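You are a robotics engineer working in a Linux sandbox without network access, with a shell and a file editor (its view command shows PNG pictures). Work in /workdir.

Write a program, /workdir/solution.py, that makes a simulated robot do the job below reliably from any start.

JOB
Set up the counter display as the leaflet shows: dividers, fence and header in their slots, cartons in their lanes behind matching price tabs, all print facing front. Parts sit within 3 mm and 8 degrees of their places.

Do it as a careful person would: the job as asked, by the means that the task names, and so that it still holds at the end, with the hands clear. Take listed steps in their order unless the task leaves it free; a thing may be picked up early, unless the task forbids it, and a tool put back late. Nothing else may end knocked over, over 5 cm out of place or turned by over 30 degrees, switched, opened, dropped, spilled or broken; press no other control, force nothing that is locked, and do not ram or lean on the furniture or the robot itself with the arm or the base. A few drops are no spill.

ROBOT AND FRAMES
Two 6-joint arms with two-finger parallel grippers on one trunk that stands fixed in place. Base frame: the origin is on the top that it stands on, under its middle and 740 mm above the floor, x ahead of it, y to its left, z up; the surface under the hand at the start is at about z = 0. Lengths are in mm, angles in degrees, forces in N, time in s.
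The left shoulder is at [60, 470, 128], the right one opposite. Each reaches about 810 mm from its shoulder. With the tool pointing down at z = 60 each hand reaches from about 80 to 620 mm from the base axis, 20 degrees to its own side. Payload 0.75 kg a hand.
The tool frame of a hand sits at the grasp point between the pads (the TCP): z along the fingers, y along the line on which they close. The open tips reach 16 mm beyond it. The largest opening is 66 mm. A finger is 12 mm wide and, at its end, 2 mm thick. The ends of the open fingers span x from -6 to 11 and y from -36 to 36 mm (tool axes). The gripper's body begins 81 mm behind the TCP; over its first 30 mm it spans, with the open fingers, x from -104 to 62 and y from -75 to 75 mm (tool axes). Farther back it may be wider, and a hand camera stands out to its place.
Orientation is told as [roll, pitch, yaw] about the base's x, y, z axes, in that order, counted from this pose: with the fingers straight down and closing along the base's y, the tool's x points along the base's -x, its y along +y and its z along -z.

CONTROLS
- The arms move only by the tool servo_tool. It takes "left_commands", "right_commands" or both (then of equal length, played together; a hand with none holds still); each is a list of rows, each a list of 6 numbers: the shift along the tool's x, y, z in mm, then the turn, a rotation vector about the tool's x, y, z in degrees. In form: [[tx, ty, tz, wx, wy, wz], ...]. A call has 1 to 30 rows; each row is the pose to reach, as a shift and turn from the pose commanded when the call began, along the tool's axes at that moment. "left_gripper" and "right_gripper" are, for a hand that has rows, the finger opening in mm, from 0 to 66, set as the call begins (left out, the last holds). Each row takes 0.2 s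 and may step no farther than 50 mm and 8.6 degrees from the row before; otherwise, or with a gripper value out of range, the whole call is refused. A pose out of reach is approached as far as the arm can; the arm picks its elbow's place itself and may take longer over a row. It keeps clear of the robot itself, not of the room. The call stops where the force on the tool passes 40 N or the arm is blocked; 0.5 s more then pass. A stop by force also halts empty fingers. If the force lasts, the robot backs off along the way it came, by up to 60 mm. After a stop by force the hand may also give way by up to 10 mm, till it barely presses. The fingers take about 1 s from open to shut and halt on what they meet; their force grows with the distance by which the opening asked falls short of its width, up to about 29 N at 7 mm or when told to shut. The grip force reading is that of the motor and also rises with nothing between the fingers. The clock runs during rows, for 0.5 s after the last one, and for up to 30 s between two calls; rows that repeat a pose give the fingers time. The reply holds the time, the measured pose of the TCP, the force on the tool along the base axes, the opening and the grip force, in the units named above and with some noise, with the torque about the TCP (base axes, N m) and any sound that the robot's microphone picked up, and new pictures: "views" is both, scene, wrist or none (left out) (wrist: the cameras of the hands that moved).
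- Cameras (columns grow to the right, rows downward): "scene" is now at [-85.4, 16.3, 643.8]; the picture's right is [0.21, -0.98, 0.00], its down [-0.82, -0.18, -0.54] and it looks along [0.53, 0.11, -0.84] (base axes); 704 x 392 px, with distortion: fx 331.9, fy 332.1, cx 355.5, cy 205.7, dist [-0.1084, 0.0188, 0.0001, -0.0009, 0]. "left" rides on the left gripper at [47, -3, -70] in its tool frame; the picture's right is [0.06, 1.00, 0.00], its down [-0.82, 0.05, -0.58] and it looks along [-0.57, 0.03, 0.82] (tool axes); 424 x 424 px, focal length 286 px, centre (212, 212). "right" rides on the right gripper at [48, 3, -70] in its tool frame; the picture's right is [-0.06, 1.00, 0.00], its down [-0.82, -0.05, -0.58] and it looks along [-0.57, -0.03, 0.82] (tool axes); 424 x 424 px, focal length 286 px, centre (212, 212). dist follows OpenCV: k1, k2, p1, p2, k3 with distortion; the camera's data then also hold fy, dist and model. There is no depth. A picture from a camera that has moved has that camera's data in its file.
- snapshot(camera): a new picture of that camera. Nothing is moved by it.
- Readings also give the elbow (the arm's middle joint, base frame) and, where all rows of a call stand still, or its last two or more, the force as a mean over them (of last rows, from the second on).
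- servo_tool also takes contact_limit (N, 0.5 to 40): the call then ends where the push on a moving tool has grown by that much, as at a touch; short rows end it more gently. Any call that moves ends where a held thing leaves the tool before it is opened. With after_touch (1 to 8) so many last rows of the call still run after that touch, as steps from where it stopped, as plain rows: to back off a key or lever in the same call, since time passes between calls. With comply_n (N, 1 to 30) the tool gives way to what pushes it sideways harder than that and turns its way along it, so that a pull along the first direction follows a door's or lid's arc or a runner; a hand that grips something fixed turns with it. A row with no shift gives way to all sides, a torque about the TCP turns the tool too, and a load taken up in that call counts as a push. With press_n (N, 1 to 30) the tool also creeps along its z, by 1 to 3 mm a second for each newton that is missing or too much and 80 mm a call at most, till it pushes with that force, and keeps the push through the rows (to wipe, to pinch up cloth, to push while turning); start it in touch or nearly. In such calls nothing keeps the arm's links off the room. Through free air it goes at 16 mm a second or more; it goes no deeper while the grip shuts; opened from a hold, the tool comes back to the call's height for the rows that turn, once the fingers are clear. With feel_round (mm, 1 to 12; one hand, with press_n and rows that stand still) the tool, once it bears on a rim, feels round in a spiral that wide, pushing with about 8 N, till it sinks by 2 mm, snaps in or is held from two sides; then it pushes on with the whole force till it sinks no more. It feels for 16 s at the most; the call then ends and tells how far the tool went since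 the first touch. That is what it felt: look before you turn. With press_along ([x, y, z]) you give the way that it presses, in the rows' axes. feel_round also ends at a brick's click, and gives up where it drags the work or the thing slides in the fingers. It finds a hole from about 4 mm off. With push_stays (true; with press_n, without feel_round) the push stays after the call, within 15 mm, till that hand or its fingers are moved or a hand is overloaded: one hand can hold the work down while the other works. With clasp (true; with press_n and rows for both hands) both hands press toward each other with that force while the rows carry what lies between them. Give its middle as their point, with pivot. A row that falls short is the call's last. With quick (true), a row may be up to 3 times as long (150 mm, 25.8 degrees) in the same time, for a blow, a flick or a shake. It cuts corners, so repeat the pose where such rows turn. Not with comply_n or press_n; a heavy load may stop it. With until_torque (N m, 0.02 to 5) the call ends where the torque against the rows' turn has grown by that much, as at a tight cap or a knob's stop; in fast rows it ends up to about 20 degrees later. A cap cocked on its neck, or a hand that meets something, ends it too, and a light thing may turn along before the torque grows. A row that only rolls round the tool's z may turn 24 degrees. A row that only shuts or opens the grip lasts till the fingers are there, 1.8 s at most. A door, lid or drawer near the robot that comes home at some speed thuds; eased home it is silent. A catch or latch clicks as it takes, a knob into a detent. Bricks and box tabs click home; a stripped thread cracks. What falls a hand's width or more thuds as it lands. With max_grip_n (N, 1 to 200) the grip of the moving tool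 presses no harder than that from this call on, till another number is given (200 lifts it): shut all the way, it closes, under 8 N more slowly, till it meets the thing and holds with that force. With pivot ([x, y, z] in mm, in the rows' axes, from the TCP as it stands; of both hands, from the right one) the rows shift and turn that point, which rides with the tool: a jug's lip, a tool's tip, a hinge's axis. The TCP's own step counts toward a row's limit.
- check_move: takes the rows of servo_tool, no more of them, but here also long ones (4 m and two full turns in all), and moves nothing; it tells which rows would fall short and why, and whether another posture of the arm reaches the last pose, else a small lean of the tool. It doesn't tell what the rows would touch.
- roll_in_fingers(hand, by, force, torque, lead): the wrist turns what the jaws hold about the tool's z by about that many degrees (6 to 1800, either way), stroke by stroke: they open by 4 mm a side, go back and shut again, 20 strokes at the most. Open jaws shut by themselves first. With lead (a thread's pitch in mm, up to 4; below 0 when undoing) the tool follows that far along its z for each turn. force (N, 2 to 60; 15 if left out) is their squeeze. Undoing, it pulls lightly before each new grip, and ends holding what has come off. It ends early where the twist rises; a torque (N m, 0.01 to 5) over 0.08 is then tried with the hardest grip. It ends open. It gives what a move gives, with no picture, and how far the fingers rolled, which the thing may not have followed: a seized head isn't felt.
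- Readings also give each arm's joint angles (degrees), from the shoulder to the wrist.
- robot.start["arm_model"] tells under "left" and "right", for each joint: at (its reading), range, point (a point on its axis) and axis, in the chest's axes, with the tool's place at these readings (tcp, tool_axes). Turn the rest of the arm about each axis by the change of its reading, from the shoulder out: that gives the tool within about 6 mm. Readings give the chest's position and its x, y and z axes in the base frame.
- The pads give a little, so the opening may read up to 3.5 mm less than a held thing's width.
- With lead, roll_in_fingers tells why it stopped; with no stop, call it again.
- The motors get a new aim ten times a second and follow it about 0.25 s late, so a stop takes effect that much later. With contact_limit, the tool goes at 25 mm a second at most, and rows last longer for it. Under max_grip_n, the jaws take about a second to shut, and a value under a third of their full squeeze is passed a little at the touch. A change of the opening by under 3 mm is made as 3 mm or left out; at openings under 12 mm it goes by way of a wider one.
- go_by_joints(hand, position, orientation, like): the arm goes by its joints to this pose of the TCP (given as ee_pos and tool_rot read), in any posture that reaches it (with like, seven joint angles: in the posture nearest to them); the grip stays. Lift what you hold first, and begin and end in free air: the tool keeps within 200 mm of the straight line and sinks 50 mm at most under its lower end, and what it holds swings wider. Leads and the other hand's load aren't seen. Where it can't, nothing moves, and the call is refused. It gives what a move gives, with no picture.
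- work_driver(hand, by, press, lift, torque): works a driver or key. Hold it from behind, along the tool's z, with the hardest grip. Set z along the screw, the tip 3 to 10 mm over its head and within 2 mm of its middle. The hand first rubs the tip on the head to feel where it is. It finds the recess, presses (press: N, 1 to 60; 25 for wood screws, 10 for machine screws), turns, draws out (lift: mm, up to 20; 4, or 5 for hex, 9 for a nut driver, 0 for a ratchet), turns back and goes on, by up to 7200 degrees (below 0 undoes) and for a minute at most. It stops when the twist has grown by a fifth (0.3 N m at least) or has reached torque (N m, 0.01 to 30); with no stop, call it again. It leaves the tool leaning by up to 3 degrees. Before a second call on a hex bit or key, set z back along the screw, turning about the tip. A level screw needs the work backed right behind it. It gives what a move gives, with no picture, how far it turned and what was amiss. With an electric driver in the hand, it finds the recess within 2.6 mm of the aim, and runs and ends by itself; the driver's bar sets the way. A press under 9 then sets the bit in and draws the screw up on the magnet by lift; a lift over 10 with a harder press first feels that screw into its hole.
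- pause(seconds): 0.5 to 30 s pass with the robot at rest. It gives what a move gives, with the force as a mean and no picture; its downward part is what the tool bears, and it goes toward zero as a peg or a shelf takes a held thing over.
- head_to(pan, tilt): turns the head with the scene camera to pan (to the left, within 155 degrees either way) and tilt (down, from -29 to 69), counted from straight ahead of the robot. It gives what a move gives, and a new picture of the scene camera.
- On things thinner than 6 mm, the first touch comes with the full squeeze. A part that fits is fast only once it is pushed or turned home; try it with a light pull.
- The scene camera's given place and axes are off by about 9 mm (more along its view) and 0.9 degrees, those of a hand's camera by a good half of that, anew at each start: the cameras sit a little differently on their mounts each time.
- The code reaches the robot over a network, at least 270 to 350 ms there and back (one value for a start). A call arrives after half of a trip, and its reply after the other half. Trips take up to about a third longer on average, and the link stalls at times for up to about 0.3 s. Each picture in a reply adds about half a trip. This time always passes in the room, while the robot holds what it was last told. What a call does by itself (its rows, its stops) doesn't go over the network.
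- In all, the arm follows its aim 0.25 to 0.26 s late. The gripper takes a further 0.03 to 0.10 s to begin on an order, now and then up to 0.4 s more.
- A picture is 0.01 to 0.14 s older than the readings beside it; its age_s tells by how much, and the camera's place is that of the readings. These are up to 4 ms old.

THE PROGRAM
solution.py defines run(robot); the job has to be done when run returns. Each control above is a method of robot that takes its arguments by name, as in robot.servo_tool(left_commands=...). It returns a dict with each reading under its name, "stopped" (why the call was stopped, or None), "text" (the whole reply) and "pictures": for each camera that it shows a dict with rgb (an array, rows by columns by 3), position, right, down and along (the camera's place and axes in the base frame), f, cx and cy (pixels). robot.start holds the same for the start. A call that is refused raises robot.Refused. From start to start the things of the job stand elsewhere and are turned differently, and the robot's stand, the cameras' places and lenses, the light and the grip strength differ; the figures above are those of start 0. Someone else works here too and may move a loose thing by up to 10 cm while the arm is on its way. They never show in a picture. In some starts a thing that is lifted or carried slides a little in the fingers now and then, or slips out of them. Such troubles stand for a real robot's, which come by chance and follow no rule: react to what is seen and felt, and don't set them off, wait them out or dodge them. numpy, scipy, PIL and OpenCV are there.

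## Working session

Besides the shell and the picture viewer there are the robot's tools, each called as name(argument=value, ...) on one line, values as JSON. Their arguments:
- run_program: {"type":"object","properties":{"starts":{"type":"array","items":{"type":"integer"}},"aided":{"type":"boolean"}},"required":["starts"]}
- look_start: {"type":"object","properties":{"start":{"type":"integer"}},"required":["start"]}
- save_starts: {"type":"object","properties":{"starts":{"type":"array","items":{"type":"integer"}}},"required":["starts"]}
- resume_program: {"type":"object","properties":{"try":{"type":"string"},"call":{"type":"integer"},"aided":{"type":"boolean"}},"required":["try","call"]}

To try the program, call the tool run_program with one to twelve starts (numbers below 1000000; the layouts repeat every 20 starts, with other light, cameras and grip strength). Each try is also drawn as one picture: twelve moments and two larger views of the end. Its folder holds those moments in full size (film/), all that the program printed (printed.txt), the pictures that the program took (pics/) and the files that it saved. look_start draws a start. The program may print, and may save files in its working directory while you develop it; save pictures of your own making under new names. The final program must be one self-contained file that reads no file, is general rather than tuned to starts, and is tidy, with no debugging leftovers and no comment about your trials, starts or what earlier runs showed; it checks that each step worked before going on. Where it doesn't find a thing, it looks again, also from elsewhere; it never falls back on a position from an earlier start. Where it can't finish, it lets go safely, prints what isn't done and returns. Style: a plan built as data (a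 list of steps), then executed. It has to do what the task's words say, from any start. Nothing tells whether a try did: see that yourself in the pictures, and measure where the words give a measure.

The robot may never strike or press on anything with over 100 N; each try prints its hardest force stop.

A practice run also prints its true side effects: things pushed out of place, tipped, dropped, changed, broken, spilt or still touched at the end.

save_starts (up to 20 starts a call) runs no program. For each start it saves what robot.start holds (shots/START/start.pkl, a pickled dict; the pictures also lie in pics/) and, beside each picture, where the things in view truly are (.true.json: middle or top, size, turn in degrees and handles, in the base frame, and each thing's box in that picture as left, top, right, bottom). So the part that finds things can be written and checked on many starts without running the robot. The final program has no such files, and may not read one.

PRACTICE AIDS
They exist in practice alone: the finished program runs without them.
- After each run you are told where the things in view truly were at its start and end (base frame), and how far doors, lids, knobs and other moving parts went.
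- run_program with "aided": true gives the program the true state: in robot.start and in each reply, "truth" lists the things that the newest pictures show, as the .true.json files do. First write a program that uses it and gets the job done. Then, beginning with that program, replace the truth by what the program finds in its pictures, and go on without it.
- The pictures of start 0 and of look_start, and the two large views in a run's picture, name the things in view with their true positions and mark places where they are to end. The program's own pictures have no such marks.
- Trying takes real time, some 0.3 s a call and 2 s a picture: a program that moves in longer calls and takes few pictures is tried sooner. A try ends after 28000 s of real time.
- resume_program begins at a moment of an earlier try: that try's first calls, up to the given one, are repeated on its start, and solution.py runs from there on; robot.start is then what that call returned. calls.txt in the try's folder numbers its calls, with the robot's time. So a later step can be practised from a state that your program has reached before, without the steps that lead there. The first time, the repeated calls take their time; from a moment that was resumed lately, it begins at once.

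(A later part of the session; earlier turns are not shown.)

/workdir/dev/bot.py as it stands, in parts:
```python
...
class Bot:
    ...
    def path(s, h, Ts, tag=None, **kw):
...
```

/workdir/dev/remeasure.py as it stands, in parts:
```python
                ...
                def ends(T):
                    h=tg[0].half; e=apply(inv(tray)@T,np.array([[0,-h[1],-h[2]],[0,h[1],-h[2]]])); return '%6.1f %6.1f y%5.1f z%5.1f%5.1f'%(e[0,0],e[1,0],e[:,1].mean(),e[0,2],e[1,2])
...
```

run_program(starts=[528,529,530,531,532,533,534,535,536,537,538,539])

```text
start 528: the program ran to its end; ended at 1401 s after 642 calls; force stops 0; side effects: none; picture: runs/030_start528/film.png
truly, at the start (base frame, mm): lane divider middle [370.0, -215.0, 30.0], turned 0.0 degrees; lane divider middle [370.0, -270.0, 30.0], turned 0.0 degrees; lane divider middle [370.0, -325.0, 30.0], turned 0.0 degrees; lane divider middle [370.0, -380.0, 30.0], turned 0.0 degrees; front fence middle [245.0, -300.0, 30.0], turned -90.0 degrees; header panel middle [491.0, -330.0, 82.0], turned -90.0 degrees; orange price tab middle [240.0, 295.0, 28.0], turned -90.0 degrees; peg carton middle [312.0, 300.0, 41.0], turned -87.0 degrees; peg carton middle [312.0, 212.0, 41.0], turned -92.0 degrees; peg carton middle [312.0, 124.0, 41.0], turned -89.0 degrees; teal price tab middle [240.0, 210.0, 28.0], turned -90.0 degrees; straw carton middle [472.0, 300.0, 60.0], turned -92.0 degrees; straw carton middle [472.0, 212.0, 60.0], turned -89.0 degrees; purple price tab middle [240.0, 125.0, 28.0], turned -90.0 degrees; tea light carton middle [390.0, 300.0, 41.0], turned -89.0 degrees; tea light carton middle [390.0, 212.0, 41.0], turned -87.0 degrees
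truly, at the end (base frame, mm): lane divider middle [345.0, 38.0, 36.0], turned 0.0 degrees; lane divider middle [345.0, -22.0, 36.0], turned 0.0 degrees; lane divider middle [345.0, -68.0, 36.0], turned 0.0 degrees; lane divider middle [345.0, -127.0, 36.0], turned 0.0 degrees; front fence middle [264.0, -44.0, 36.0], turned -90.0 degrees; header panel middle [428.0, -45.0, 88.0], turned -90.0 degrees; orange price tab middle [243.0, 7.0, 34.0], turned -90.0 degrees; peg carton middle [344.0, 9.0, 47.0], turned -90.0 degrees; peg carton middle [304.0, 9.0, 47.0], turned -90.0 degrees; peg carton middle [384.0, 7.0, 47.0], turned -90.0 degrees; teal price tab middle [242.0, -45.0, 34.0], turned -90.0 degrees; straw carton middle [314.0, -44.0, 66.0], turned -90.0 degrees; straw carton middle [375.0, -46.0, 66.0], turned -90.0 degrees; purple price tab middle [242.0, -98.0, 34.0], turned -90.0 degrees; tea light carton middle [344.0, -98.0, 47.0], turned -90.0 degrees; tea light carton middle [304.0, -97.0, 47.0], turned -90.0 degrees

start 529: the program ran to its end; ended at 1393 s after 659 calls; force stops 0; side effects: none; picture: runs/030_start529/film.png
truly, at the start (base frame, mm): lane divider middle [320.0, -165.0, 30.0], turned 0.0 degrees; lane divider middle [320.0, -220.0, 30.0], turned 0.0 degrees; lane divider middle [320.0, -275.0, 30.0], turned 0.0 degrees; lane divider middle [320.0, -330.0, 30.0], turned 0.0 degrees; front fence middle [195.0, -250.0, 30.0], turned -90.0 degrees; header panel middle [441.0, -280.0, 82.0], turned -90.0 degrees; orange price tab middle [190.0, 345.0, 28.0], turned -90.0 degrees; peg carton middle [262.0, 350.0, 41.0], turned -87.0 degrees; peg carton middle [262.0, 262.0, 41.0], turned -92.0 degrees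; peg carton middle [262.0, 174.0, 41.0], turned -89.0 degrees; teal price tab middle [190.0, 260.0, 28.0], turned -90.0 degrees; straw carton middle [422.0, 350.0, 60.0], turned -92.0 degrees; straw carton middle [422.0, 262.0, 60.0], turned -89.0 degrees; purple price tab middle [190.0, 175.0, 28.0], turned -90.0 degrees; tea light carton middle [340.0, 350.0, 41.0], turned -89.0 degrees; tea light carton middle [345.0, 254.0, 41.0], turned -73.0 degrees
truly, at the end (base frame, mm): lane divider middle [296.0, 88.0, 36.0], turned 0.0 degrees; lane divider middle [296.0, 28.0, 36.0], turned 0.0 degrees; lane divider middle [296.0, -17.0, 36.0], turned 0.0 degrees; lane divider middle [296.0, -78.0, 36.0], turned 0.0 degrees; front fence middle [215.0, 5.0, 36.0], turned -90.0 degrees; header panel middle [376.0, 6.0, 88.0], turned -90.0 degrees; orange price tab middle [191.0, 57.0, 34.0], turned -90.0 degrees; peg carton middle [295.0, 59.0, 47.0], turned -90.0 degrees; peg carton middle [254.0, 59.0, 47.0], turned -90.0 degrees; peg carton middle [334.0, 59.0, 47.0], turned -90.0 degrees; teal price tab middle [192.0, 5.0, 34.0], turned -90.0 degrees; straw carton middle [266.0, 5.0, 66.0], turned -90.0 degrees; straw carton middle [326.0, 7.0, 66.0], turned -90.0 degrees; purple price tab middle [192.0, -47.0, 34.0], turned -90.0 degrees; tea light carton middle [295.0, -48.0, 47.0], turned -90.0 degrees; tea light carton middle [255.0, -47.0, 47.0], turned -90.0 degrees
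the peg carton is not where it was; trying again

start 530: the program ran to its end; ended at 1496 s after 701 calls; force stops 0; side effects: none; picture: runs/030_start530/film.png
truly, at the start (base frame, mm): lane divider middle [370.0, -215.0, 30.0], turned 0.0 degrees; lane divider middle [370.0, -270.0, 30.0], turned 0.0 degrees; lane divider middle [370.0, -325.0, 30.0], turned 0.0 degrees; lane divider middle [370.0, -380.0, 30.0], turned 0.0 degrees; front fence middle [245.0, -300.0, 30.0], turned -90.0 degrees; header panel middle [491.0, -330.0, 82.0], turned -90.0 degrees; orange price tab middle [240.0, 295.0, 28.0], turned -90.0 degrees; peg carton middle [312.0, 300.0, 41.0], turned -87.0 degrees; peg carton middle [312.0, 212.0, 41.0], turned -92.0 degrees; peg carton middle [312.0, 124.0, 41.0], turned -89.0 degrees; teal price tab middle [240.0, 210.0, 28.0], turned -90.0 degrees; straw carton middle [472.0, 300.0, 60.0], turned -92.0 degrees; straw carton middle [472.0, 212.0, 60.0], turned -89.0 degrees; purple price tab middle [240.0, 125.0, 28.0], turned -90.0 degrees; tea light carton middle [390.0, 300.0, 41.0], turned -89.0 degrees; tea light carton middle [390.0, 212.0, 41.0], turned -87.0 degrees
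truly, at the end (base frame, mm): lane divider middle [346.0, 38.0, 36.0], turned 0.0 degrees; lane divider middle [346.0, -22.0, 36.0], turned 0.0 degrees; lane divider middle [346.0, -68.0, 36.0], turned 0.0 degrees; lane divider middle [346.0, -128.0, 36.0], turned 0.0 degrees; front fence middle [265.0, -44.0, 36.0], turned -90.0 degrees; header panel middle [428.0, -44.0, 88.0], turned -90.0 degrees; orange price tab middle [242.0, 7.0, 34.0], turned -90.0 degrees; peg carton middle [345.0, 9.0, 47.0], turned -90.0 degrees; peg carton middle [304.0, 8.0, 47.0], turned -90.0 degrees; peg carton middle [387.0, 9.0, 47.0], turned -90.0 degrees; teal price tab middle [242.0, -45.0, 34.0], turned -90.0 degrees; straw carton middle [316.0, -43.0, 66.0], turned -90.0 degrees; straw carton middle [376.0, -45.0, 66.0], turned -90.0 degrees; purple price tab middle [242.0, -98.0, 34.0], turned -90.0 degrees; tea light carton middle [346.0, -98.0, 47.0], turned -90.0 degrees; tea light carton middle [304.0, -98.0, 47.0], turned -90.0 degrees

start 531: the program ran to its end; ended at 1469 s after 707 calls; force stops 0; side effects: none; picture: runs/030_start531/film.png
truly, at the start (base frame, mm): lane divider middle [370.0, -215.0, 30.0], turned 0.0 degrees; lane divider middle [370.0, -270.0, 30.0], turned 0.0 degrees; lane divider middle [370.0, -325.0, 30.0], turned 0.0 degrees; lane divider middle [370.0, -380.0, 30.0], turned 0.0 degrees; front fence middle [245.0, -300.0, 30.0], turned -90.0 degrees; header panel middle [494.0, -330.0, 82.0], turned -90.0 degrees; orange price tab middle [240.0, 295.0, 28.0], turned -90.0 degrees; peg carton middle [305.0, 311.0, 41.0], turned 7.0 degrees; peg carton middle [312.0, 212.0, 41.0], turned -92.0 degrees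; peg carton middle [312.0, 124.0, 41.0], turned -89.0 degrees; teal price tab middle [240.0, 210.0, 28.0], turned -90.0 degrees; straw carton middle [472.0, 300.0, 60.0], turned -92.0 degrees; straw carton middle [472.0, 212.0, 60.0], turned -89.0 degrees; purple price tab middle [240.0, 125.0, 28.0], turned -90.0 degrees; tea light carton middle [390.0, 300.0, 41.0], turned -89.0 degrees; tea light carton middle [390.0, 212.0, 41.0], turned -87.0 degrees
truly, at the end (base frame, mm): lane divider middle [346.0, 38.0, 36.0], turned 0.0 degrees; lane divider middle [346.0, -22.0, 36.0], turned 0.0 degrees; lane divider middle [345.0, -67.0, 36.0], turned 0.0 degrees; lane divider middle [346.0, -127.0, 36.0], turned 0.0 degrees; front fence middle [264.0, -45.0, 36.0], turned -90.0 degrees; header panel middle [428.0, -44.0, 88.0], turned -90.0 degrees; orange price tab middle [242.0, 7.0, 34.0], turned -90.0 degrees; peg carton middle [345.0, 7.0, 47.0], turned -90.0 degrees; peg carton middle [304.0, 8.0, 47.0], turned -90.0 degrees; peg carton middle [386.0, 7.0, 47.0], turned -90.0 degrees; teal price tab middle [242.0, -45.0, 34.0], turned -90.0 degrees; straw carton middle [314.0, -44.0, 66.0], turned -90.0 degrees; straw carton middle [376.0, -44.0, 66.0], turned -90.0 degrees; purple price tab middle [243.0, -98.0, 34.0], turned -90.0 degrees; tea light carton middle [345.0, -97.0, 47.0], turned -90.0 degrees; tea light carton middle [304.0, -96.0, 47.0], turned -90.0 degrees
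the tea light carton is off its place; trying again

start 532: the program ran to its end; ended at 1600 s after 739 calls; force stops 0; side effects: none; picture: runs/030_start532/film.png
truly, at the start (base frame, mm): lane divider middle [370.0, -265.0, 30.0], turned 0.0 degrees; lane divider middle [370.0, -320.0, 30.0], turned 0.0 degrees; lane divider middle [370.0, -375.0, 30.0], turned 0.0 degrees; lane divider middle [370.0, -430.0, 30.0], turned 0.0 degrees; front fence middle [245.0, -350.0, 30.0], turned -90.0 degrees; header panel middle [493.0, -380.0, 82.0], turned -90.0 degrees; orange price tab middle [240.0, 245.0, 28.0], turned -90.0 degrees; peg carton middle [318.0, 259.0, 41.0], turned 95.0 degrees; peg carton middle [307.0, 176.0, 41.0], turned 10.0 degrees; peg carton middle [312.0, 74.0, 41.0], turned -89.0 degrees; teal price tab middle [240.0, 160.0, 28.0], turned -90.0 degrees; straw carton middle [472.0, 250.0, 60.0], turned -92.0 degrees; straw carton middle [472.0, 162.0, 60.0], turned -89.0 degrees; purple price tab middle [240.0, 75.0, 28.0], turned -90.0 degrees; tea light carton middle [390.0, 250.0, 41.0], turned -89.0 degrees; tea light carton middle [390.0, 162.0, 41.0], turned -87.0 degrees
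truly, at the end (base frame, mm): lane divider middle [345.0, -12.0, 36.0], turned 0.0 degrees; lane divider middle [345.0, -72.0, 36.0], turned 0.0 degrees; lane divider middle [345.0, -118.0, 36.0], turned 0.0 degrees; lane divider middle [345.0, -177.0, 36.0], turned 0.0 degrees; front fence middle [264.0, -95.0, 36.0], turned -90.0 degrees; header panel middle [426.0, -95.0, 88.0], turned -90.0 degrees; orange price tab middle [242.0, -43.0, 34.0], turned -90.0 degrees; peg carton middle [344.0, -41.0, 47.0], turned -90.0 degrees; peg carton middle [304.0, -41.0, 47.0], turned -90.0 degrees; peg carton middle [386.0, -42.0, 47.0], turned -90.0 degrees; teal price tab middle [242.0, -94.0, 34.0], turned -90.0 degrees; straw carton middle [315.0, -94.0, 66.0], turned -90.0 degrees; straw carton middle [376.0, -95.0, 66.0], turned -90.0 degrees; purple price tab middle [243.0, -147.0, 34.0], turned -90.0 degrees; tea light carton middle [345.0, -148.0, 47.0], turned -90.0 degrees; tea light carton middle [303.0, -148.0, 47.0], turned -90.0 degrees
the tea light carton is not where it was; trying again

start 533: the program ran to its end; ended at 1324 s after 639 calls; force stops 0; side effects: none; picture: runs/030_start533/film.png
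truly, at the start (base frame, mm): lane divider middle [370.0, -165.0, 30.0], turned 0.0 degrees; lane divider middle [370.0, -220.0, 30.0], turned 0.0 degrees; lane divider middle [370.0, -275.0, 30.0], turned 0.0 degrees; lane divider middle [370.0, -330.0, 30.0], turned 0.0 degrees; front fence middle [245.0, -250.0, 30.0], turned -90.0 degrees; header panel middle [493.0, -280.0, 82.0], turned -90.0 degrees; orange price tab middle [240.0, 345.0, 28.0], turned -90.0 degrees; peg carton middle [312.0, 350.0, 41.0], turned -87.0 degrees; peg carton middle [312.0, 262.0, 41.0], turned -92.0 degrees; peg carton middle [312.0, 174.0, 41.0], turned -89.0 degrees; teal price tab middle [240.0, 260.0, 28.0], turned -90.0 degrees; straw carton middle [472.0, 350.0, 60.0], turned -92.0 degrees; straw carton middle [472.0, 262.0, 60.0], turned -89.0 degrees; purple price tab middle [240.0, 175.0, 28.0], turned -90.0 degrees; tea light carton middle [382.0, 365.0, 41.0], turned 93.0 degrees; tea light carton middle [390.0, 262.0, 41.0], turned -87.0 degrees
truly, at the end (base frame, mm): lane divider middle [344.0, 87.0, 36.0], turned 0.0 degrees; lane divider middle [345.0, 27.0, 36.0], turned 0.0 degrees; lane divider middle [345.0, -18.0, 36.0], turned 0.0 degrees; lane divider middle [345.0, -78.0, 36.0], turned 0.0 degrees; front fence middle [264.0, 5.0, 36.0], turned -90.0 degrees; header panel middle [428.0, 5.0, 88.0], turned -90.0 degrees; orange price tab middle [241.0, 57.0, 34.0], turned -90.0 degrees; peg carton middle [343.0, 57.0, 47.0], turned -90.0 degrees; peg carton middle [303.0, 57.0, 47.0], turned -90.0 degrees; peg carton middle [386.0, 56.0, 47.0], turned -90.0 degrees; teal price tab middle [242.0, 4.0, 34.0], turned -90.0 degrees; straw carton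 middle [317.0, 6.0, 66.0], turned -90.0 degrees; straw carton middle [376.0, 5.0, 66.0], turned -90.0 degrees; purple price tab middle [242.0, -49.0, 34.0], turned -90.0 degrees; tea light carton middle [346.0, -48.0, 47.0], turned -90.0 degrees; tea light carton middle [304.0, -47.0, 47.0], turned -90.0 degrees

start 534: the program ran to its end; ended at 1488 s after 691 calls; force stops 0; side effects: none; picture: runs/030_start534/film.png
truly, at the start (base frame, mm): lane divider middle [370.0, -215.0, 30.0], turned 0.0 degrees; lane divider middle [370.0, -270.0, 30.0], turned 0.0 degrees; lane divider middle [370.0, -325.0, 30.0], turned 0.0 degrees; lane divider middle [370.0, -380.0, 30.0], turned 0.0 degrees; front fence middle [245.0, -300.0, 30.0], turned -90.0 degrees; header panel middle [491.0, -330.0, 82.0], turned -90.0 degrees; orange price tab middle [240.0, 295.0, 28.0], turned -90.0 degrees; peg carton middle [312.0, 300.0, 41.0], turned -87.0 degrees; peg carton middle [312.0, 212.0, 41.0], turned -92.0 degrees; peg carton middle [293.0, 113.0, 41.0], turned -161.0 degrees; teal price tab middle [240.0, 210.0, 28.0], turned -90.0 degrees; straw carton middle [472.0, 300.0, 60.0], turned -92.0 degrees; straw carton middle [472.0, 212.0, 60.0], turned -89.0 degrees; purple price tab middle [240.0, 125.0, 28.0], turned -90.0 degrees; tea light carton middle [390.0, 300.0, 41.0], turned -89.0 degrees; tea light carton middle [390.0, 212.0, 41.0], turned -87.0 degrees
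truly, at the end (base frame, mm): lane divider middle [344.0, 37.0, 36.0], turned 0.0 degrees; lane divider middle [343.0, -23.0, 36.0], turned 0.0 degrees; lane divider middle [343.0, -68.0, 36.0], turned 0.0 degrees; front fence middle [262.0, -45.0, 36.0], turned -90.0 degrees; header panel middle [426.0, -46.0, 88.0], turned -90.0 degrees; orange price tab middle [241.0, 7.0, 34.0], turned -90.0 degrees; peg carton middle [343.0, 7.0, 47.0], turned -90.0 degrees; peg carton middle [302.0, 8.0, 47.0], turned -90.0 degrees; peg carton middle [384.0, 7.0, 47.0], turned -90.0 degrees; teal price tab middle [241.0, -45.0, 34.0], turned -90.0 degrees; straw carton middle [313.0, -44.0, 66.0], turned -90.0 degrees; straw carton middle [375.0, -45.0, 66.0], turned -90.0 degrees; purple price tab middle [240.0, -98.0, 34.0], turned -90.0 degrees; tea light carton middle [343.0, -98.0, 47.0], turned -90.0 degrees; tea light carton middle [301.0, -99.0, 47.0], turned -90.0 degrees; tea light carton middle [383.0, -99.0, 47.0], turned -90.0 degrees

start 535: the program ran to its end; ended at 2142 s after 908 calls; force stops 0; side effects: none; picture: runs/030_start535/film.png
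truly, at the start (base frame, mm): lane divider middle [370.0, -215.0, 30.0], turned 0.0 degrees; lane divider middle [370.0, -270.0, 30.0], turned 0.0 degrees; lane divider middle [370.0, -325.0, 30.0], turned 0.0 degrees; lane divider middle [370.0, -380.0, 30.0], turned 0.0 degrees; front fence middle [245.0, -300.0, 30.0], turned -90.0 degrees; header panel middle [491.0, -330.0, 82.0], turned -90.0 degrees; orange price tab middle [240.0, 295.0, 28.0], turned -90.0 degrees; peg carton middle [312.0, 300.0, 41.0], turned -87.0 degrees; peg carton middle [312.0, 212.0, 41.0], turned -92.0 degrees; peg carton middle [312.0, 124.0, 41.0], turned -89.0 degrees; teal price tab middle [240.0, 210.0, 28.0], turned -90.0 degrees; straw carton middle [472.0, 300.0, 60.0], turned -92.0 degrees; straw carton middle [472.0, 212.0, 60.0], turned -89.0 degrees; purple price tab middle [240.0, 125.0, 28.0], turned -90.0 degrees; tea light carton middle [390.0, 300.0, 41.0], turned -89.0 degrees; tea light carton middle [390.0, 212.0, 41.0], turned -87.0 degrees
truly, at the end (base frame, mm): lane divider middle [346.0, 38.0, 36.0], turned 0.0 degrees; lane divider middle [346.0, -22.0, 36.0], turned 0.0 degrees; lane divider middle [346.0, -128.0, 36.0], turned 0.0 degrees; lane divider middle [346.0, -67.0, 36.0], turned 0.0 degrees; front fence middle [265.0, -46.0, 36.0], turned 90.0 degrees; header panel middle [427.0, -45.0, 88.0], turned -90.0 degrees; orange price tab middle [241.0, 7.0, 34.0], turned -90.0 degrees; peg carton middle [345.0, 7.0, 47.0], turned -90.0 degrees; peg carton middle [304.0, 6.0, 47.0], turned -90.0 degrees; peg carton middle [385.0, 8.0, 47.0], turned -90.0 degrees; teal price tab middle [242.0, -45.0, 34.0], turned -90.0 degrees; straw carton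 middle [314.0, -44.0, 66.0], turned -90.0 degrees; straw carton middle [375.0, -44.0, 66.0], turned -90.0 degrees; purple price tab middle [242.0, -98.0, 34.0], turned -90.0 degrees; tea light carton middle [345.0, -97.0, 47.0], turned -90.0 degrees; tea light carton middle [304.0, -97.0, 47.0], turned -90.0 degrees
the divider slipped out of the fingers; trying again
the divider slipped out of the fingers; trying again
the fence slipped out of the fingers; trying again
no clear way for the right arm; trying again
the fence did not go all the way down; trying again
the tea light carton is not where it was; trying again

start 536: the program ran to its end; ended at 1540 s after 719 calls; force stops 0; side effects: none; picture: runs/030_start536/film.png
truly, at the start (base frame, mm): lane divider middle [370.0, -215.0, 30.0], turned 0.0 degrees; lane divider middle [370.0, -270.0, 30.0], turned 0.0 degrees; lane divider middle [370.0, -325.0, 30.0], turned 0.0 degrees; lane divider middle [370.0, -380.0, 30.0], turned 0.0 degrees; front fence middle [245.0, -300.0, 30.0], turned -90.0 degrees; header panel middle [491.0, -330.0, 82.0], turned -90.0 degrees; orange price tab middle [240.0, 295.0, 28.0], turned -90.0 degrees; peg carton middle [312.0, 300.0, 41.0], turned -87.0 degrees; peg carton middle [312.0, 212.0, 41.0], turned -92.0 degrees; peg carton middle [298.0, 139.0, 41.0], turned 104.0 degrees; teal price tab middle [240.0, 210.0, 28.0], turned -90.0 degrees; straw carton middle [472.0, 300.0, 60.0], turned -92.0 degrees; straw carton middle [472.0, 212.0, 60.0], turned -89.0 degrees; purple price tab middle [240.0, 125.0, 28.0], turned -90.0 degrees; tea light carton middle [390.0, 300.0, 41.0], turned -89.0 degrees; tea light carton middle [390.0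, 212.0, 41.0], turned -87.0 degrees
truly, at the end (base frame, mm): lane divider middle [344.0, 37.0, 36.0], turned 0.0 degrees; lane divider middle [344.0, -23.0, 36.0], turned 0.0 degrees; lane divider middle [344.0, -68.0, 36.0], turned 0.0 degrees; front fence middle [263.0, -45.0, 36.0], turned -90.0 degrees; header panel middle [427.0, -45.0, 88.0], turned -90.0 degrees; orange price tab middle [241.0, 7.0, 34.0], turned -90.0 degrees; peg carton middle [344.0, 7.0, 47.0], turned -90.0 degrees; peg carton middle [303.0, 7.0, 47.0], turned -90.0 degrees; peg carton middle [386.0, 6.0, 47.0], turned -90.0 degrees; teal price tab middle [241.0, -46.0, 34.0], turned -89.0 degrees; straw carton middle [313.0, -46.0, 66.0], turned -89.0 degrees; straw carton middle [375.0, -46.0, 66.0], turned -90.0 degrees; purple price tab middle [241.0, -98.0, 34.0], turned -90.0 degrees; tea light carton middle [343.0, -98.0, 47.0], turned -90.0 degrees; tea light carton middle [303.0, -97.0, 47.0], turned -90.0 degrees; tea light carton middle [385.0, -97.0, 47.0], turned -90.0 degrees
the purple tab did not go all the way down; trying again
the tea light carton is not where it was; trying again

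start 537: the program ran to its end; ended at 1419 s after 659 calls; force stops 0; side effects: none; picture: runs/030_start537/film.png
truly, at the start (base frame, mm): lane divider middle [370.0, -165.0, 30.0], turned 0.0 degrees; lane divider middle [370.0, -220.0, 30.0], turned 0.0 degrees; lane divider middle [370.0, -275.0, 30.0], turned 0.0 degrees; lane divider middle [370.0, -330.0, 30.0], turned 0.0 degrees; front fence middle [245.0, -250.0, 30.0], turned -90.0 degrees; header panel middle [491.0, -280.0, 82.0], turned -90.0 degrees; orange price tab middle [240.0, 345.0, 28.0], turned -90.0 degrees; peg carton middle [312.0, 350.0, 41.0], turned -87.0 degrees; peg carton middle [312.0, 262.0, 41.0], turned -92.0 degrees; peg carton middle [312.0, 174.0, 41.0], turned -89.0 degrees; teal price tab middle [240.0, 260.0, 28.0], turned -90.0 degrees; straw carton middle [472.0, 350.0, 60.0], turned -92.0 degrees; straw carton middle [472.0, 262.0, 60.0], turned -89.0 degrees; purple price tab middle [240.0, 175.0, 28.0], turned -90.0 degrees; tea light carton middle [390.0, 350.0, 41.0], turned -89.0 degrees; tea light carton middle [390.0, 262.0, 41.0], turned -87.0 degrees
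truly, at the end (base frame, mm): lane divider middle [345.0, 88.0, 36.0], turned 0.0 degrees; lane divider middle [345.0, 28.0, 36.0], turned 0.0 degrees; lane divider middle [345.0, -18.0, 36.0], turned 0.0 degrees; lane divider middle [345.0, -78.0, 36.0], turned 0.0 degrees; front fence middle [265.0, 5.0, 36.0], turned -90.0 degrees; header panel middle [428.0, 5.0, 88.0], turned -90.0 degrees; orange price tab middle [241.0, 57.0, 34.0], turned -90.0 degrees; peg carton middle [346.0, 57.0, 47.0], turned -90.0 degrees; peg carton middle [304.0, 57.0, 47.0], turned -90.0 degrees; peg carton middle [386.0, 57.0, 47.0], turned -90.0 degrees; teal price tab middle [242.0, 5.0, 34.0], turned -90.0 degrees; straw carton middle [314.0, 5.0, 66.0], turned -90.0 degrees; straw carton middle [377.0, 4.0, 66.0], turned -90.0 degrees; purple price tab middle [242.0, -48.0, 34.0], turned -90.0 degrees; tea light carton middle [346.0, -49.0, 47.0], turned -90.0 degrees; tea light carton middle [305.0, -48.0, 47.0], turned -90.0 degrees
the peg carton slipped out of the fingers; trying again

start 538: the program ran to its end; ended at 1501 s after 715 calls; force stops 0; side effects: none; picture: runs/030_start538/film.png
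truly, at the start (base frame, mm): lane divider middle [370.0, -215.0, 30.0], turned 0.0 degrees; lane divider middle [370.0, -270.0, 30.0], turned 0.0 degrees; lane divider middle [370.0, -325.0, 30.0], turned 0.0 degrees; lane divider middle [370.0, -380.0, 30.0], turned 0.0 degrees; front fence middle [245.0, -300.0, 30.0], turned -90.0 degrees; header panel middle [494.0, -330.0, 82.0], turned -90.0 degrees; orange price tab middle [240.0, 295.0, 28.0], turned -90.0 degrees; peg carton middle [307.0, 289.0, 41.0], turned -170.0 degrees; peg carton middle [312.0, 212.0, 41.0], turned -92.0 degrees; peg carton middle [312.0, 124.0, 41.0], turned -89.0 degrees; teal price tab middle [240.0, 210.0, 28.0], turned -90.0 degrees; straw carton middle [472.0, 300.0, 60.0], turned -92.0 degrees; straw carton middle [472.0, 212.0, 60.0], turned -89.0 degrees; purple price tab middle [240.0, 125.0, 28.0], turned -90.0 degrees; tea light carton middle [390.0, 300.0, 41.0], turned -89.0 degrees; tea light carton middle [390.0, 212.0, 41.0], turned -87.0 degrees
truly, at the end (base frame, mm): lane divider middle [345.0, 39.0, 36.0], turned -1.0 degrees; lane divider middle [345.0, -21.0, 36.0], turned -1.0 degrees; lane divider middle [344.0, -66.0, 36.0], turned -1.0 degrees; lane divider middle [344.0, -126.0, 36.0], turned -1.0 degrees; front fence middle [264.0, -43.0, 36.0], turned -91.0 degrees; header panel middle [425.0, -45.0, 88.0], turned -91.0 degrees; orange price tab middle [241.0, 9.0, 34.0], turned -90.0 degrees; peg carton middle [345.0, 9.0, 47.0], turned -90.0 degrees; peg carton middle [304.0, 9.0, 47.0], turned -91.0 degrees; peg carton middle [386.0, 8.0, 47.0], turned -91.0 degrees; teal price tab middle [241.0, -44.0, 34.0], turned -91.0 degrees; straw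 carton middle [314.0, -42.0, 66.0], turned -90.0 degrees; straw carton middle [375.0, -43.0, 66.0], turned -90.0 degrees; purple price tab middle [240.0, -96.0, 34.0], turned -90.0 degrees; tea light carton middle [343.0, -97.0, 47.0], turned -91.0 degrees; tea light carton middle [302.0, -96.0, 47.0], turned -91.0 degrees
the purple tab is off its place; trying again

start 539: the program ran to its end; ended at 1594 s after 710 calls; force stops 0; side effects: none; picture: runs/030_start539/film.png
truly, at the start (base frame, mm): lane divider middle [370.0, -215.0, 30.0], turned 0.0 degrees; lane divider middle [370.0, -270.0, 30.0], turned 0.0 degrees; lane divider middle [370.0, -325.0, 30.0], turned 0.0 degrees; lane divider middle [370.0, -380.0, 30.0], turned 0.0 degrees; front fence middle [245.0, -300.0, 30.0], turned -90.0 degrees; header panel middle [491.0, -330.0, 82.0], turned -90.0 degrees; orange price tab middle [240.0, 295.0, 28.0], turned -90.0 degrees; peg carton middle [312.0, 300.0, 41.0], turned -87.0 degrees; peg carton middle [312.0, 212.0, 41.0], turned -92.0 degrees; peg carton middle [312.0, 124.0, 41.0], turned -89.0 degrees; teal price tab middle [240.0, 210.0, 28.0], turned -90.0 degrees; straw carton middle [472.0, 300.0, 60.0], turned -92.0 degrees; straw carton middle [472.0, 212.0, 60.0], turned -89.0 degrees; purple price tab middle [240.0, 125.0, 28.0], turned -90.0 degrees; tea light carton middle [390.0, 300.0, 41.0], turned -89.0 degrees; tea light carton middle [390.0, 212.0, 41.0], turned -87.0 degrees
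truly, at the end (base frame, mm): lane divider middle [346.0, 38.0, 36.0], turned 0.0 degrees; lane divider middle [346.0, -22.0, 36.0], turned 0.0 degrees; lane divider middle [346.0, -67.0, 36.0], turned 0.0 degrees; lane divider middle [346.0, -127.0, 36.0], turned 0.0 degrees; front fence middle [264.0, -45.0, 36.0], turned -90.0 degrees; header panel middle [428.0, -45.0, 88.0], turned -90.0 degrees; orange price tab middle [242.0, 7.0, 34.0], turned -90.0 degrees; peg carton middle [344.0, 8.0, 47.0], turned -90.0 degrees; peg carton middle [304.0, 9.0, 47.0], turned -90.0 degrees; peg carton middle [385.0, 7.0, 47.0], turned -90.0 degrees; teal price tab middle [243.0, -45.0, 34.0], turned -90.0 degrees; straw carton middle [314.0, -45.0, 66.0], turned -90.0 degrees; straw carton middle [375.0, -44.0, 66.0], turned -90.0 degrees; purple price tab middle [242.0, -98.0, 34.0], turned -90.0 degrees; tea light carton middle [346.0, -97.0, 47.0], turned -90.0 degrees; tea light carton middle [304.0, -98.0, 47.0], turned -90.0 degrees
the divider did not go all the way down; trying again
the tea light carton is not where it was; trying again
```

```bash
cd /workdir && ls runs/030_start535 && ls runs/030_start535/film && ls runs/030_start535/pics | wc -l && ls runs/030_start535/pics | tail -8 && cat runs/030_start535/printed.txt && ls start0 start0/pics
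```

```text
calls.txt
film
film.png
pics
printed.txt
solution.py
00_0s.png
01_112s.png
02_361s.png
03_685s.png
04_1004s.png
05_1102s.png
06_1295s.png
07_1464s.png
08_1633s.png
09_1845s.png
10_2116s.png
11_2142s.png
608
952_left.json
952_left.png
953_right.json
953_right.png
954_scene.json
954_scene.png
957_scene.json
957_scene.png
the divider slipped out of the fingers; trying again
the divider slipped out of the fingers; trying again
the fence slipped out of the fingers; trying again
no clear way for the right arm; trying again
the fence did not go all the way down; trying again
the tea light carton is not where it was; trying again
start0:
pics

start0/pics:
000_left.json
000_left.png
000_right.json
000_right.png
000_scene.json
000_scene.png
```

View /workdir/runs/030_start535/film.png

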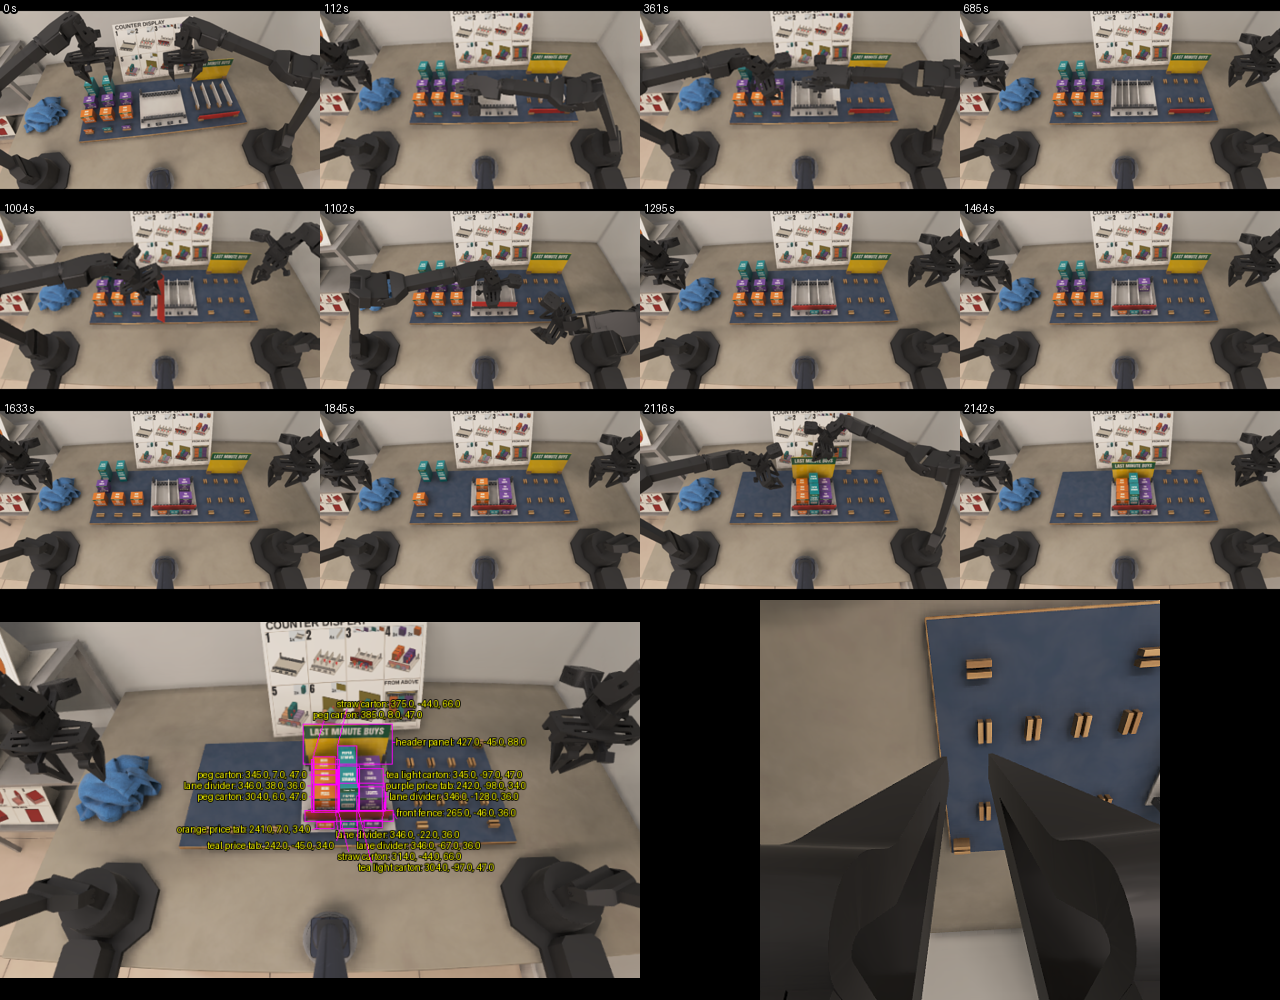

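```bash
cd /workdir && cat > dev/redest.py <<'EOF'
import sys, glob, cv2, numpy as np, json, os
rows=[]
for run in sys.argv[1:]:
    out=[]
    for f in sorted(glob.glob(f'/workdir/runs/{run}/pics/*_[lr]*t.png')):
        im=cv2.imread(f); b,g,r=[im[...,i].astype(int) for i in range(3)]
        m=(r>1.8*g)&(r>60)&(abs(g-b)<0.35*g+4)
        out.append((int(m.sum()),f))
    out.sort(reverse=True)
    pick=sorted(f for n,f in out[:8])
    ims=[]
    for f in pick:
        im=cv2.resize(cv2.imread(f),(320,320)); cv2.putText(im,os.path.basename(f)[:-4],(4,16),0,0.5,(0,255,255),1); ims.append(im)
    rows+= [np.hstack(ims[:4]),np.hstack(ims[4:])]
cv2.imwrite('/workdir/pics/f.png',np.vstack(rows))
EOF
python dev/redest.py 030_start535 030_start537
python - <<'EOF'
import cv2, glob, numpy as np
tiles=[]
for s in range(528,540):
    f=sorted(glob.glob(f'/workdir/runs/030_start{s}/pics/*_scene.png'))[-1]
    im=cv2.imread(f); b,g,r=[im[...,i].astype(int) for i in range(3)]
    m=((b>g+15)&(r>g+5)&(b>60)); m[:, :250]=0; m[:,480:]=0; m[:110]=0
    ys,xs=np.nonzero(m); cx,cy=int(np.median(xs))-28,int(np.median(ys))-8
    t=cv2.resize(im[cy-72:cy+72,cx-66:cx+66],None,fx=2.6,fy=2.6,interpolation=cv2.INTER_CUBIC)
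    cv2.putText(t,str(s),(4,18),0,0.6,(0,0,255),2); tiles.append(t)
cv2.imwrite('/workdir/pics/ends.png',np.vstack([np.hstack(tiles[i:i+4]) for i in (0,4,8)]))
EOF
```

```text
(no output)
```

View /workdir/pics/f.png

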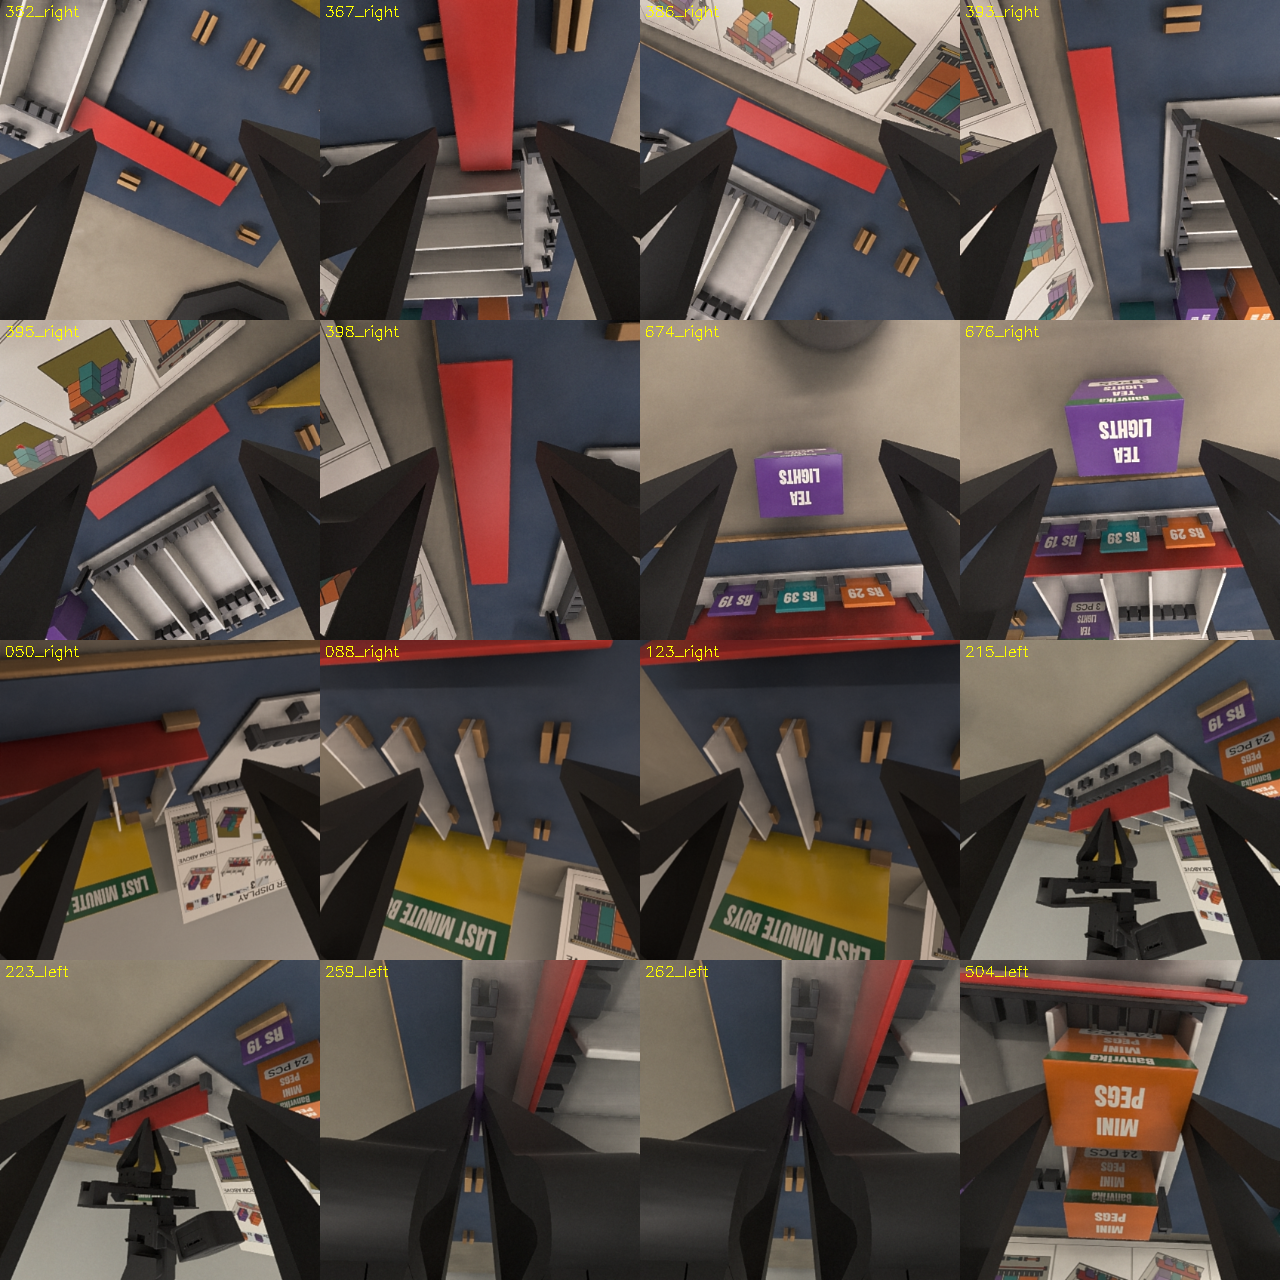

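View /workdir/pics/ends.png

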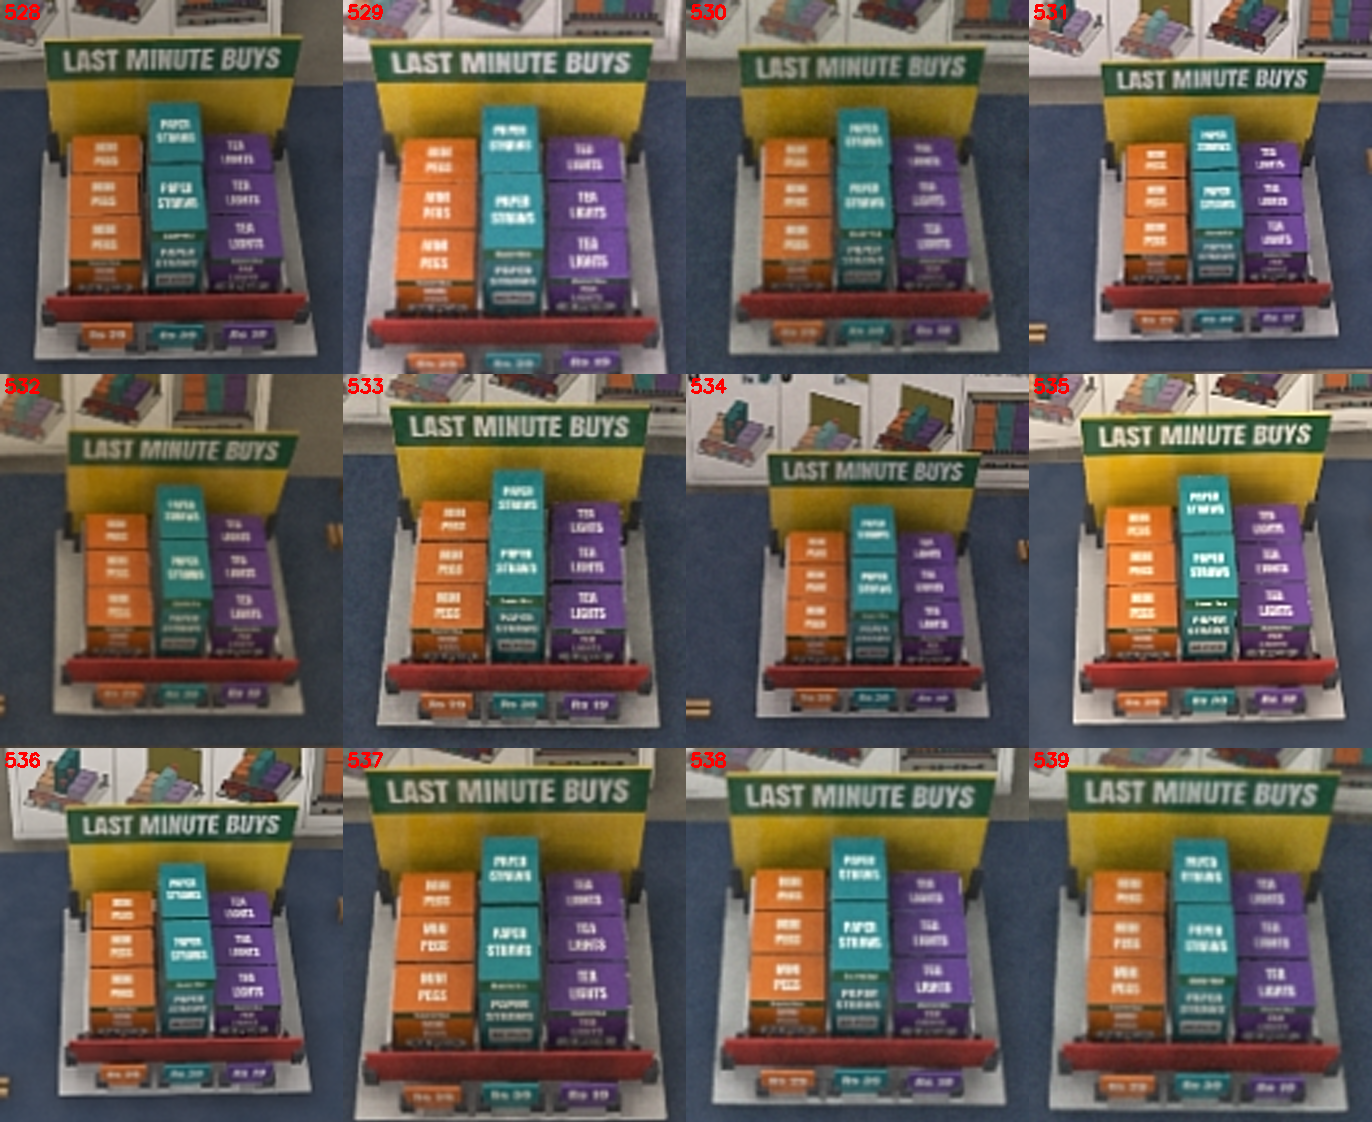

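```bash
cd /workdir && cat > dev/ends030.py <<'EOF'
import numpy as np, cv2, glob, json
# dividers | fence | header | tabs o,t,p | pegs | straws | lights   (x y each)
E={
528:"345 38 345 -22 345 -68 345 -127|264 -44|428 -45|243 7 242 -45 242 -98|344 9 304 9 384 7|314 -44 375 -46|344 -98 304 -97",
529:"296 88 296 28 296 -17 296 -78|215 5|376 6|191 57 192 5 192 -47|295 59 254 59 334 59|266 5 326 7|295 -48 255 -47",
530:"346 38 346 -22 346 -68 346 -128|265 -44|428 -44|242 7 242 -45 242 -98|345 9 304 8 387 9|316 -43 376 -45|346 -98 304 -98",
531:"346 38 346 -22 345 -67 346 -127|264 -45|428 -44|242 7 242 -45 243 -98|345 7 304 8 386 7|314 -44 376 -44|345 -97 304 -96",
532:"345 -12 345 -72 345 -118 345 -177|264 -95|426 -95|242 -43 242 -94 243 -147|344 -41 304 -41 386 -42|315 -94 376 -95|345 -148 303 -148",
533:"344 87 345 27 345 -18 345 -78|264 5|428 5|241 57 242 4 242 -49|343 57 303 57 386 56|317 6 376 5|346 -48 304 -47",
534:"344 37 343 -23 343 -68|262 -45|426 -46|241 7 241 -45 240 -98|343 7 302 8 384 7|313 -44 375 -45|343 -98 301 -99 383 -99",
535:"346 38 346 -22 346 -67 346 -128|265 -46|427 -45|241 7 242 -45 242 -98|345 7 304 6 385 8|314 -44 375 -44|345 -97 304 -97",
536:"344 37 344 -23 344 -68|263 -45|427 -45|241 7 241 -46 241 -98|344 7 303 7 386 6|313 -46 375 -46|343 -98 303 -97 385 -97",
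537:"345 88 345 28 345 -18 345 -78|265 5|428 5|241 57 242 5 242 -48|346 57 304 57 386 57|314 5 377 4|346 -49 305 -48",
538:"345 39 345 -21 344 -66 344 -126|264 -43|425 -45|241 9 241 -44 240 -96|345 9 304 9 386 8|314 -42 375 -43|343 -97 302 -96",
539:"346 38 346 -22 346 -67 346 -127|264 -45|428 -45|242 7 243 -45 242 -98|344 8 304 9 385 7|314 -45 375 -44|346 -97 304 -98"}
P=[[(0,82.5),(0,22.5),(0,-22.5),(0,-82.5)],[(-81.25,0)],[(82.3,0)],[(-103.3,52.5),(-103.3,0),(-103.3,-52.5)],
   [(0,52.5),(-40.3,52.5),(40.3,52.5)],[(-30.2,0),(30.2,0)],[(0,-52.5),(-40.3,-52.5),(40.3,-52.5)]]
N=['div','fence','header','tab','peg','straw','light']
for s,t in E.items():
    G=[np.array(g.split(),float).reshape(-1,2) for g in t.split('|')]
    a=np.vstack([np.array(P[i])[:len(G[i])] for i in range(4)]); b=np.vstack(G[:4])
    A,B=a-a.mean(0),b-b.mean(0); th=np.arctan2((A[:,0]*B[:,1]-A[:,1]*B[:,0]).sum(),(A*B).sum())
    R=np.array([[np.cos(th),-np.sin(th)],[np.sin(th),np.cos(th)]]); c=b.mean(0)-R@a.mean(0)
    errs=[(np.linalg.norm((g-c)@R-p),N[i]) for i in range(7) for g,p in zip(G[i],P[i])]
    print(s,'tray',c.round(1),round(np.degrees(th),2),'worst %.1f %s'%max(errs))
EOF
python dev/ends030.py; sed -n '/^def top_pixels/,/^def [a-su-z]/p' solution.py | head -60; cat runs/030_start528/calls.txt | sed -n 1,3p; cat dev/fits.py | head -30
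```

```text
528 tray [345.3 -44.9] 0.0 worst 1.9 peg
529 tray [295.4   5.3] 0.21 worst 1.8 peg
530 tray [345.8 -44.8] 0.14 worst 1.9 straw
531 tray [345.6 -44.6] 0.3 worst 2.1 light
532 tray [345.1 -94.8] 0.02 worst 1.9 light
533 tray [345.    4.6] 0.28 worst 2.7 straw
534 tray [343.6 -45.6] -0.25 worst 2.3 light
535 tray [345.5 -45. ] 0.21 worst 1.7 straw
536 tray [344.3 -45.4] 0.11 worst 2.0 peg
537 tray [345.2   5. ] 0.13 worst 1.9 straw
538 tray [344.2 -43.9] -0.34 worst 1.7 straw
539 tray [345.8 -44.8] 0.14 worst 1.9 peg
def top_pixels(view, part, pose, grain, rim):
    """Where a view shows a grid of points on a part's top that reaches past its edges by rim."""
    xs, ys = (np.arange(-half - rim, half + rim, grain) for half in part.half[:2])
    return view.project(apply(pose, np.dstack([*np.meshgrid(xs, ys), np.full((len(ys), len(xs)), part.half[2])])))[0]


def top_drift(view, part):
    """How far a part's top has shifted along its x and y since the first call, and how alike it still looks."""
    middle, around = (cv2.remap(view.image, top_pixels(view, part, part.pose, 0.5, rim).astype(np.float32), None,
                                cv2.INTER_CUBIC) for rim in (-7, 5))
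    part.top = middle if part.top is None else part.top
    _, likeness, _, at = cv2.minMaxLoc(cv2.matchTemplate(around, part.top, cv2.TM_CCOEFF_NORMED))
    return 0.5 * np.array(at) - 12, likeness


def top_print(view, part, pose, grain):
    """The print on a part's top as a view shows it for a pose of the part: details of about grain mm, normalised."""
    pixels = top_pixels(view, part, pose, grain, -2)
    image = ndimage.map_coordinates(view.softened(grain), pixels.T[::-1], order=1, mode='nearest')
    detail = (image - cv2.GaussianBlur(image, (0, 0), 3)) * np.outer(*map(np.hanning, image.shape)) ** 0.5
    return detail.ravel() / (norm(detail) + 1e-6)


def learn_print(part, view):
1 1.0 s go_by_joints
2 4.1 s servo_tool
3 5.3 s go_by_joints
from lib import *
def run_dir(r): return glob.glob("/workdir/runs/%03d_start%s" % (int(str(r).split(".")[0]), (str(r).split(".") + ["*"])[1]))[0]
OLD = {(150,146,130):'table',(62,80,106):'mat',(160,122,75):'wood',(215,215,208):'white',(86,90,92):'grey',(48,48,46):'black'}
OLD = {k: COLOURS[v] for k, v in OLD.items()}
def tags(r): return [(int(m[0]), m[1], m[2]) for m in __import__('re').findall(r'#(\d+) (?:cam|body) (\w+) (.*)', open(run_dir(r) + '/trace.txt').read())]
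def pics(r, side, n=99):
    out = []
    for f in sorted(glob.glob(run_dir(r) + f'/pics/*_{side}.json'))[1:n + 1]:
        p = json.load(open(f)); p['rgb'] = cv2.imread(f[:-4] + 'png')[..., ::-1]; out.append(p)
    return out
def load_fit(r, k):
    d = pickle.load(open(f'{run_dir(r)}/fits/{k:03d}.pkl', 'rb'))
    views = []
    for v in d['views']:
        V = View.__new__(View); V.pose, V.focal, V.centre = v['pose'], v['focal'], v['centre']
        V.image = cv2.imdecode(v['png'], 1).astype(np.float32); V.free = np.unpackbits(v['free'])[:V.image[..., 0].size].reshape(V.image.shape[:2]); views.append(V)
    bodies = []
    for b in d['bodies']:
        if b['kind']: B = Part([k for k in SURVEY_ORDER if k.name == b['kind']][0], b['pose'])
        else:
            B = Body.__new__(Body); B.low, B.high, B.colours, B.pose = b['low'], b['high'], np.array([OLD.get(tuple(c), c) for c in b['colours']], float), b['pose']
        bodies.append(B)
    return d, views, bodies, [bodies[i] for i in d['target']]
def load_shop(r, n):
    seen = {}
    def build(o):
        if isinstance(o, dict) and '_class' in o:
            if id(o) not in seen:
                cls = globals()[o['_class']]; seen[id(o)] = x = cls.__new__(cls)
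                x.__dict__.update({k: build(v) for k, v in o.items() if k != '_class'})
```

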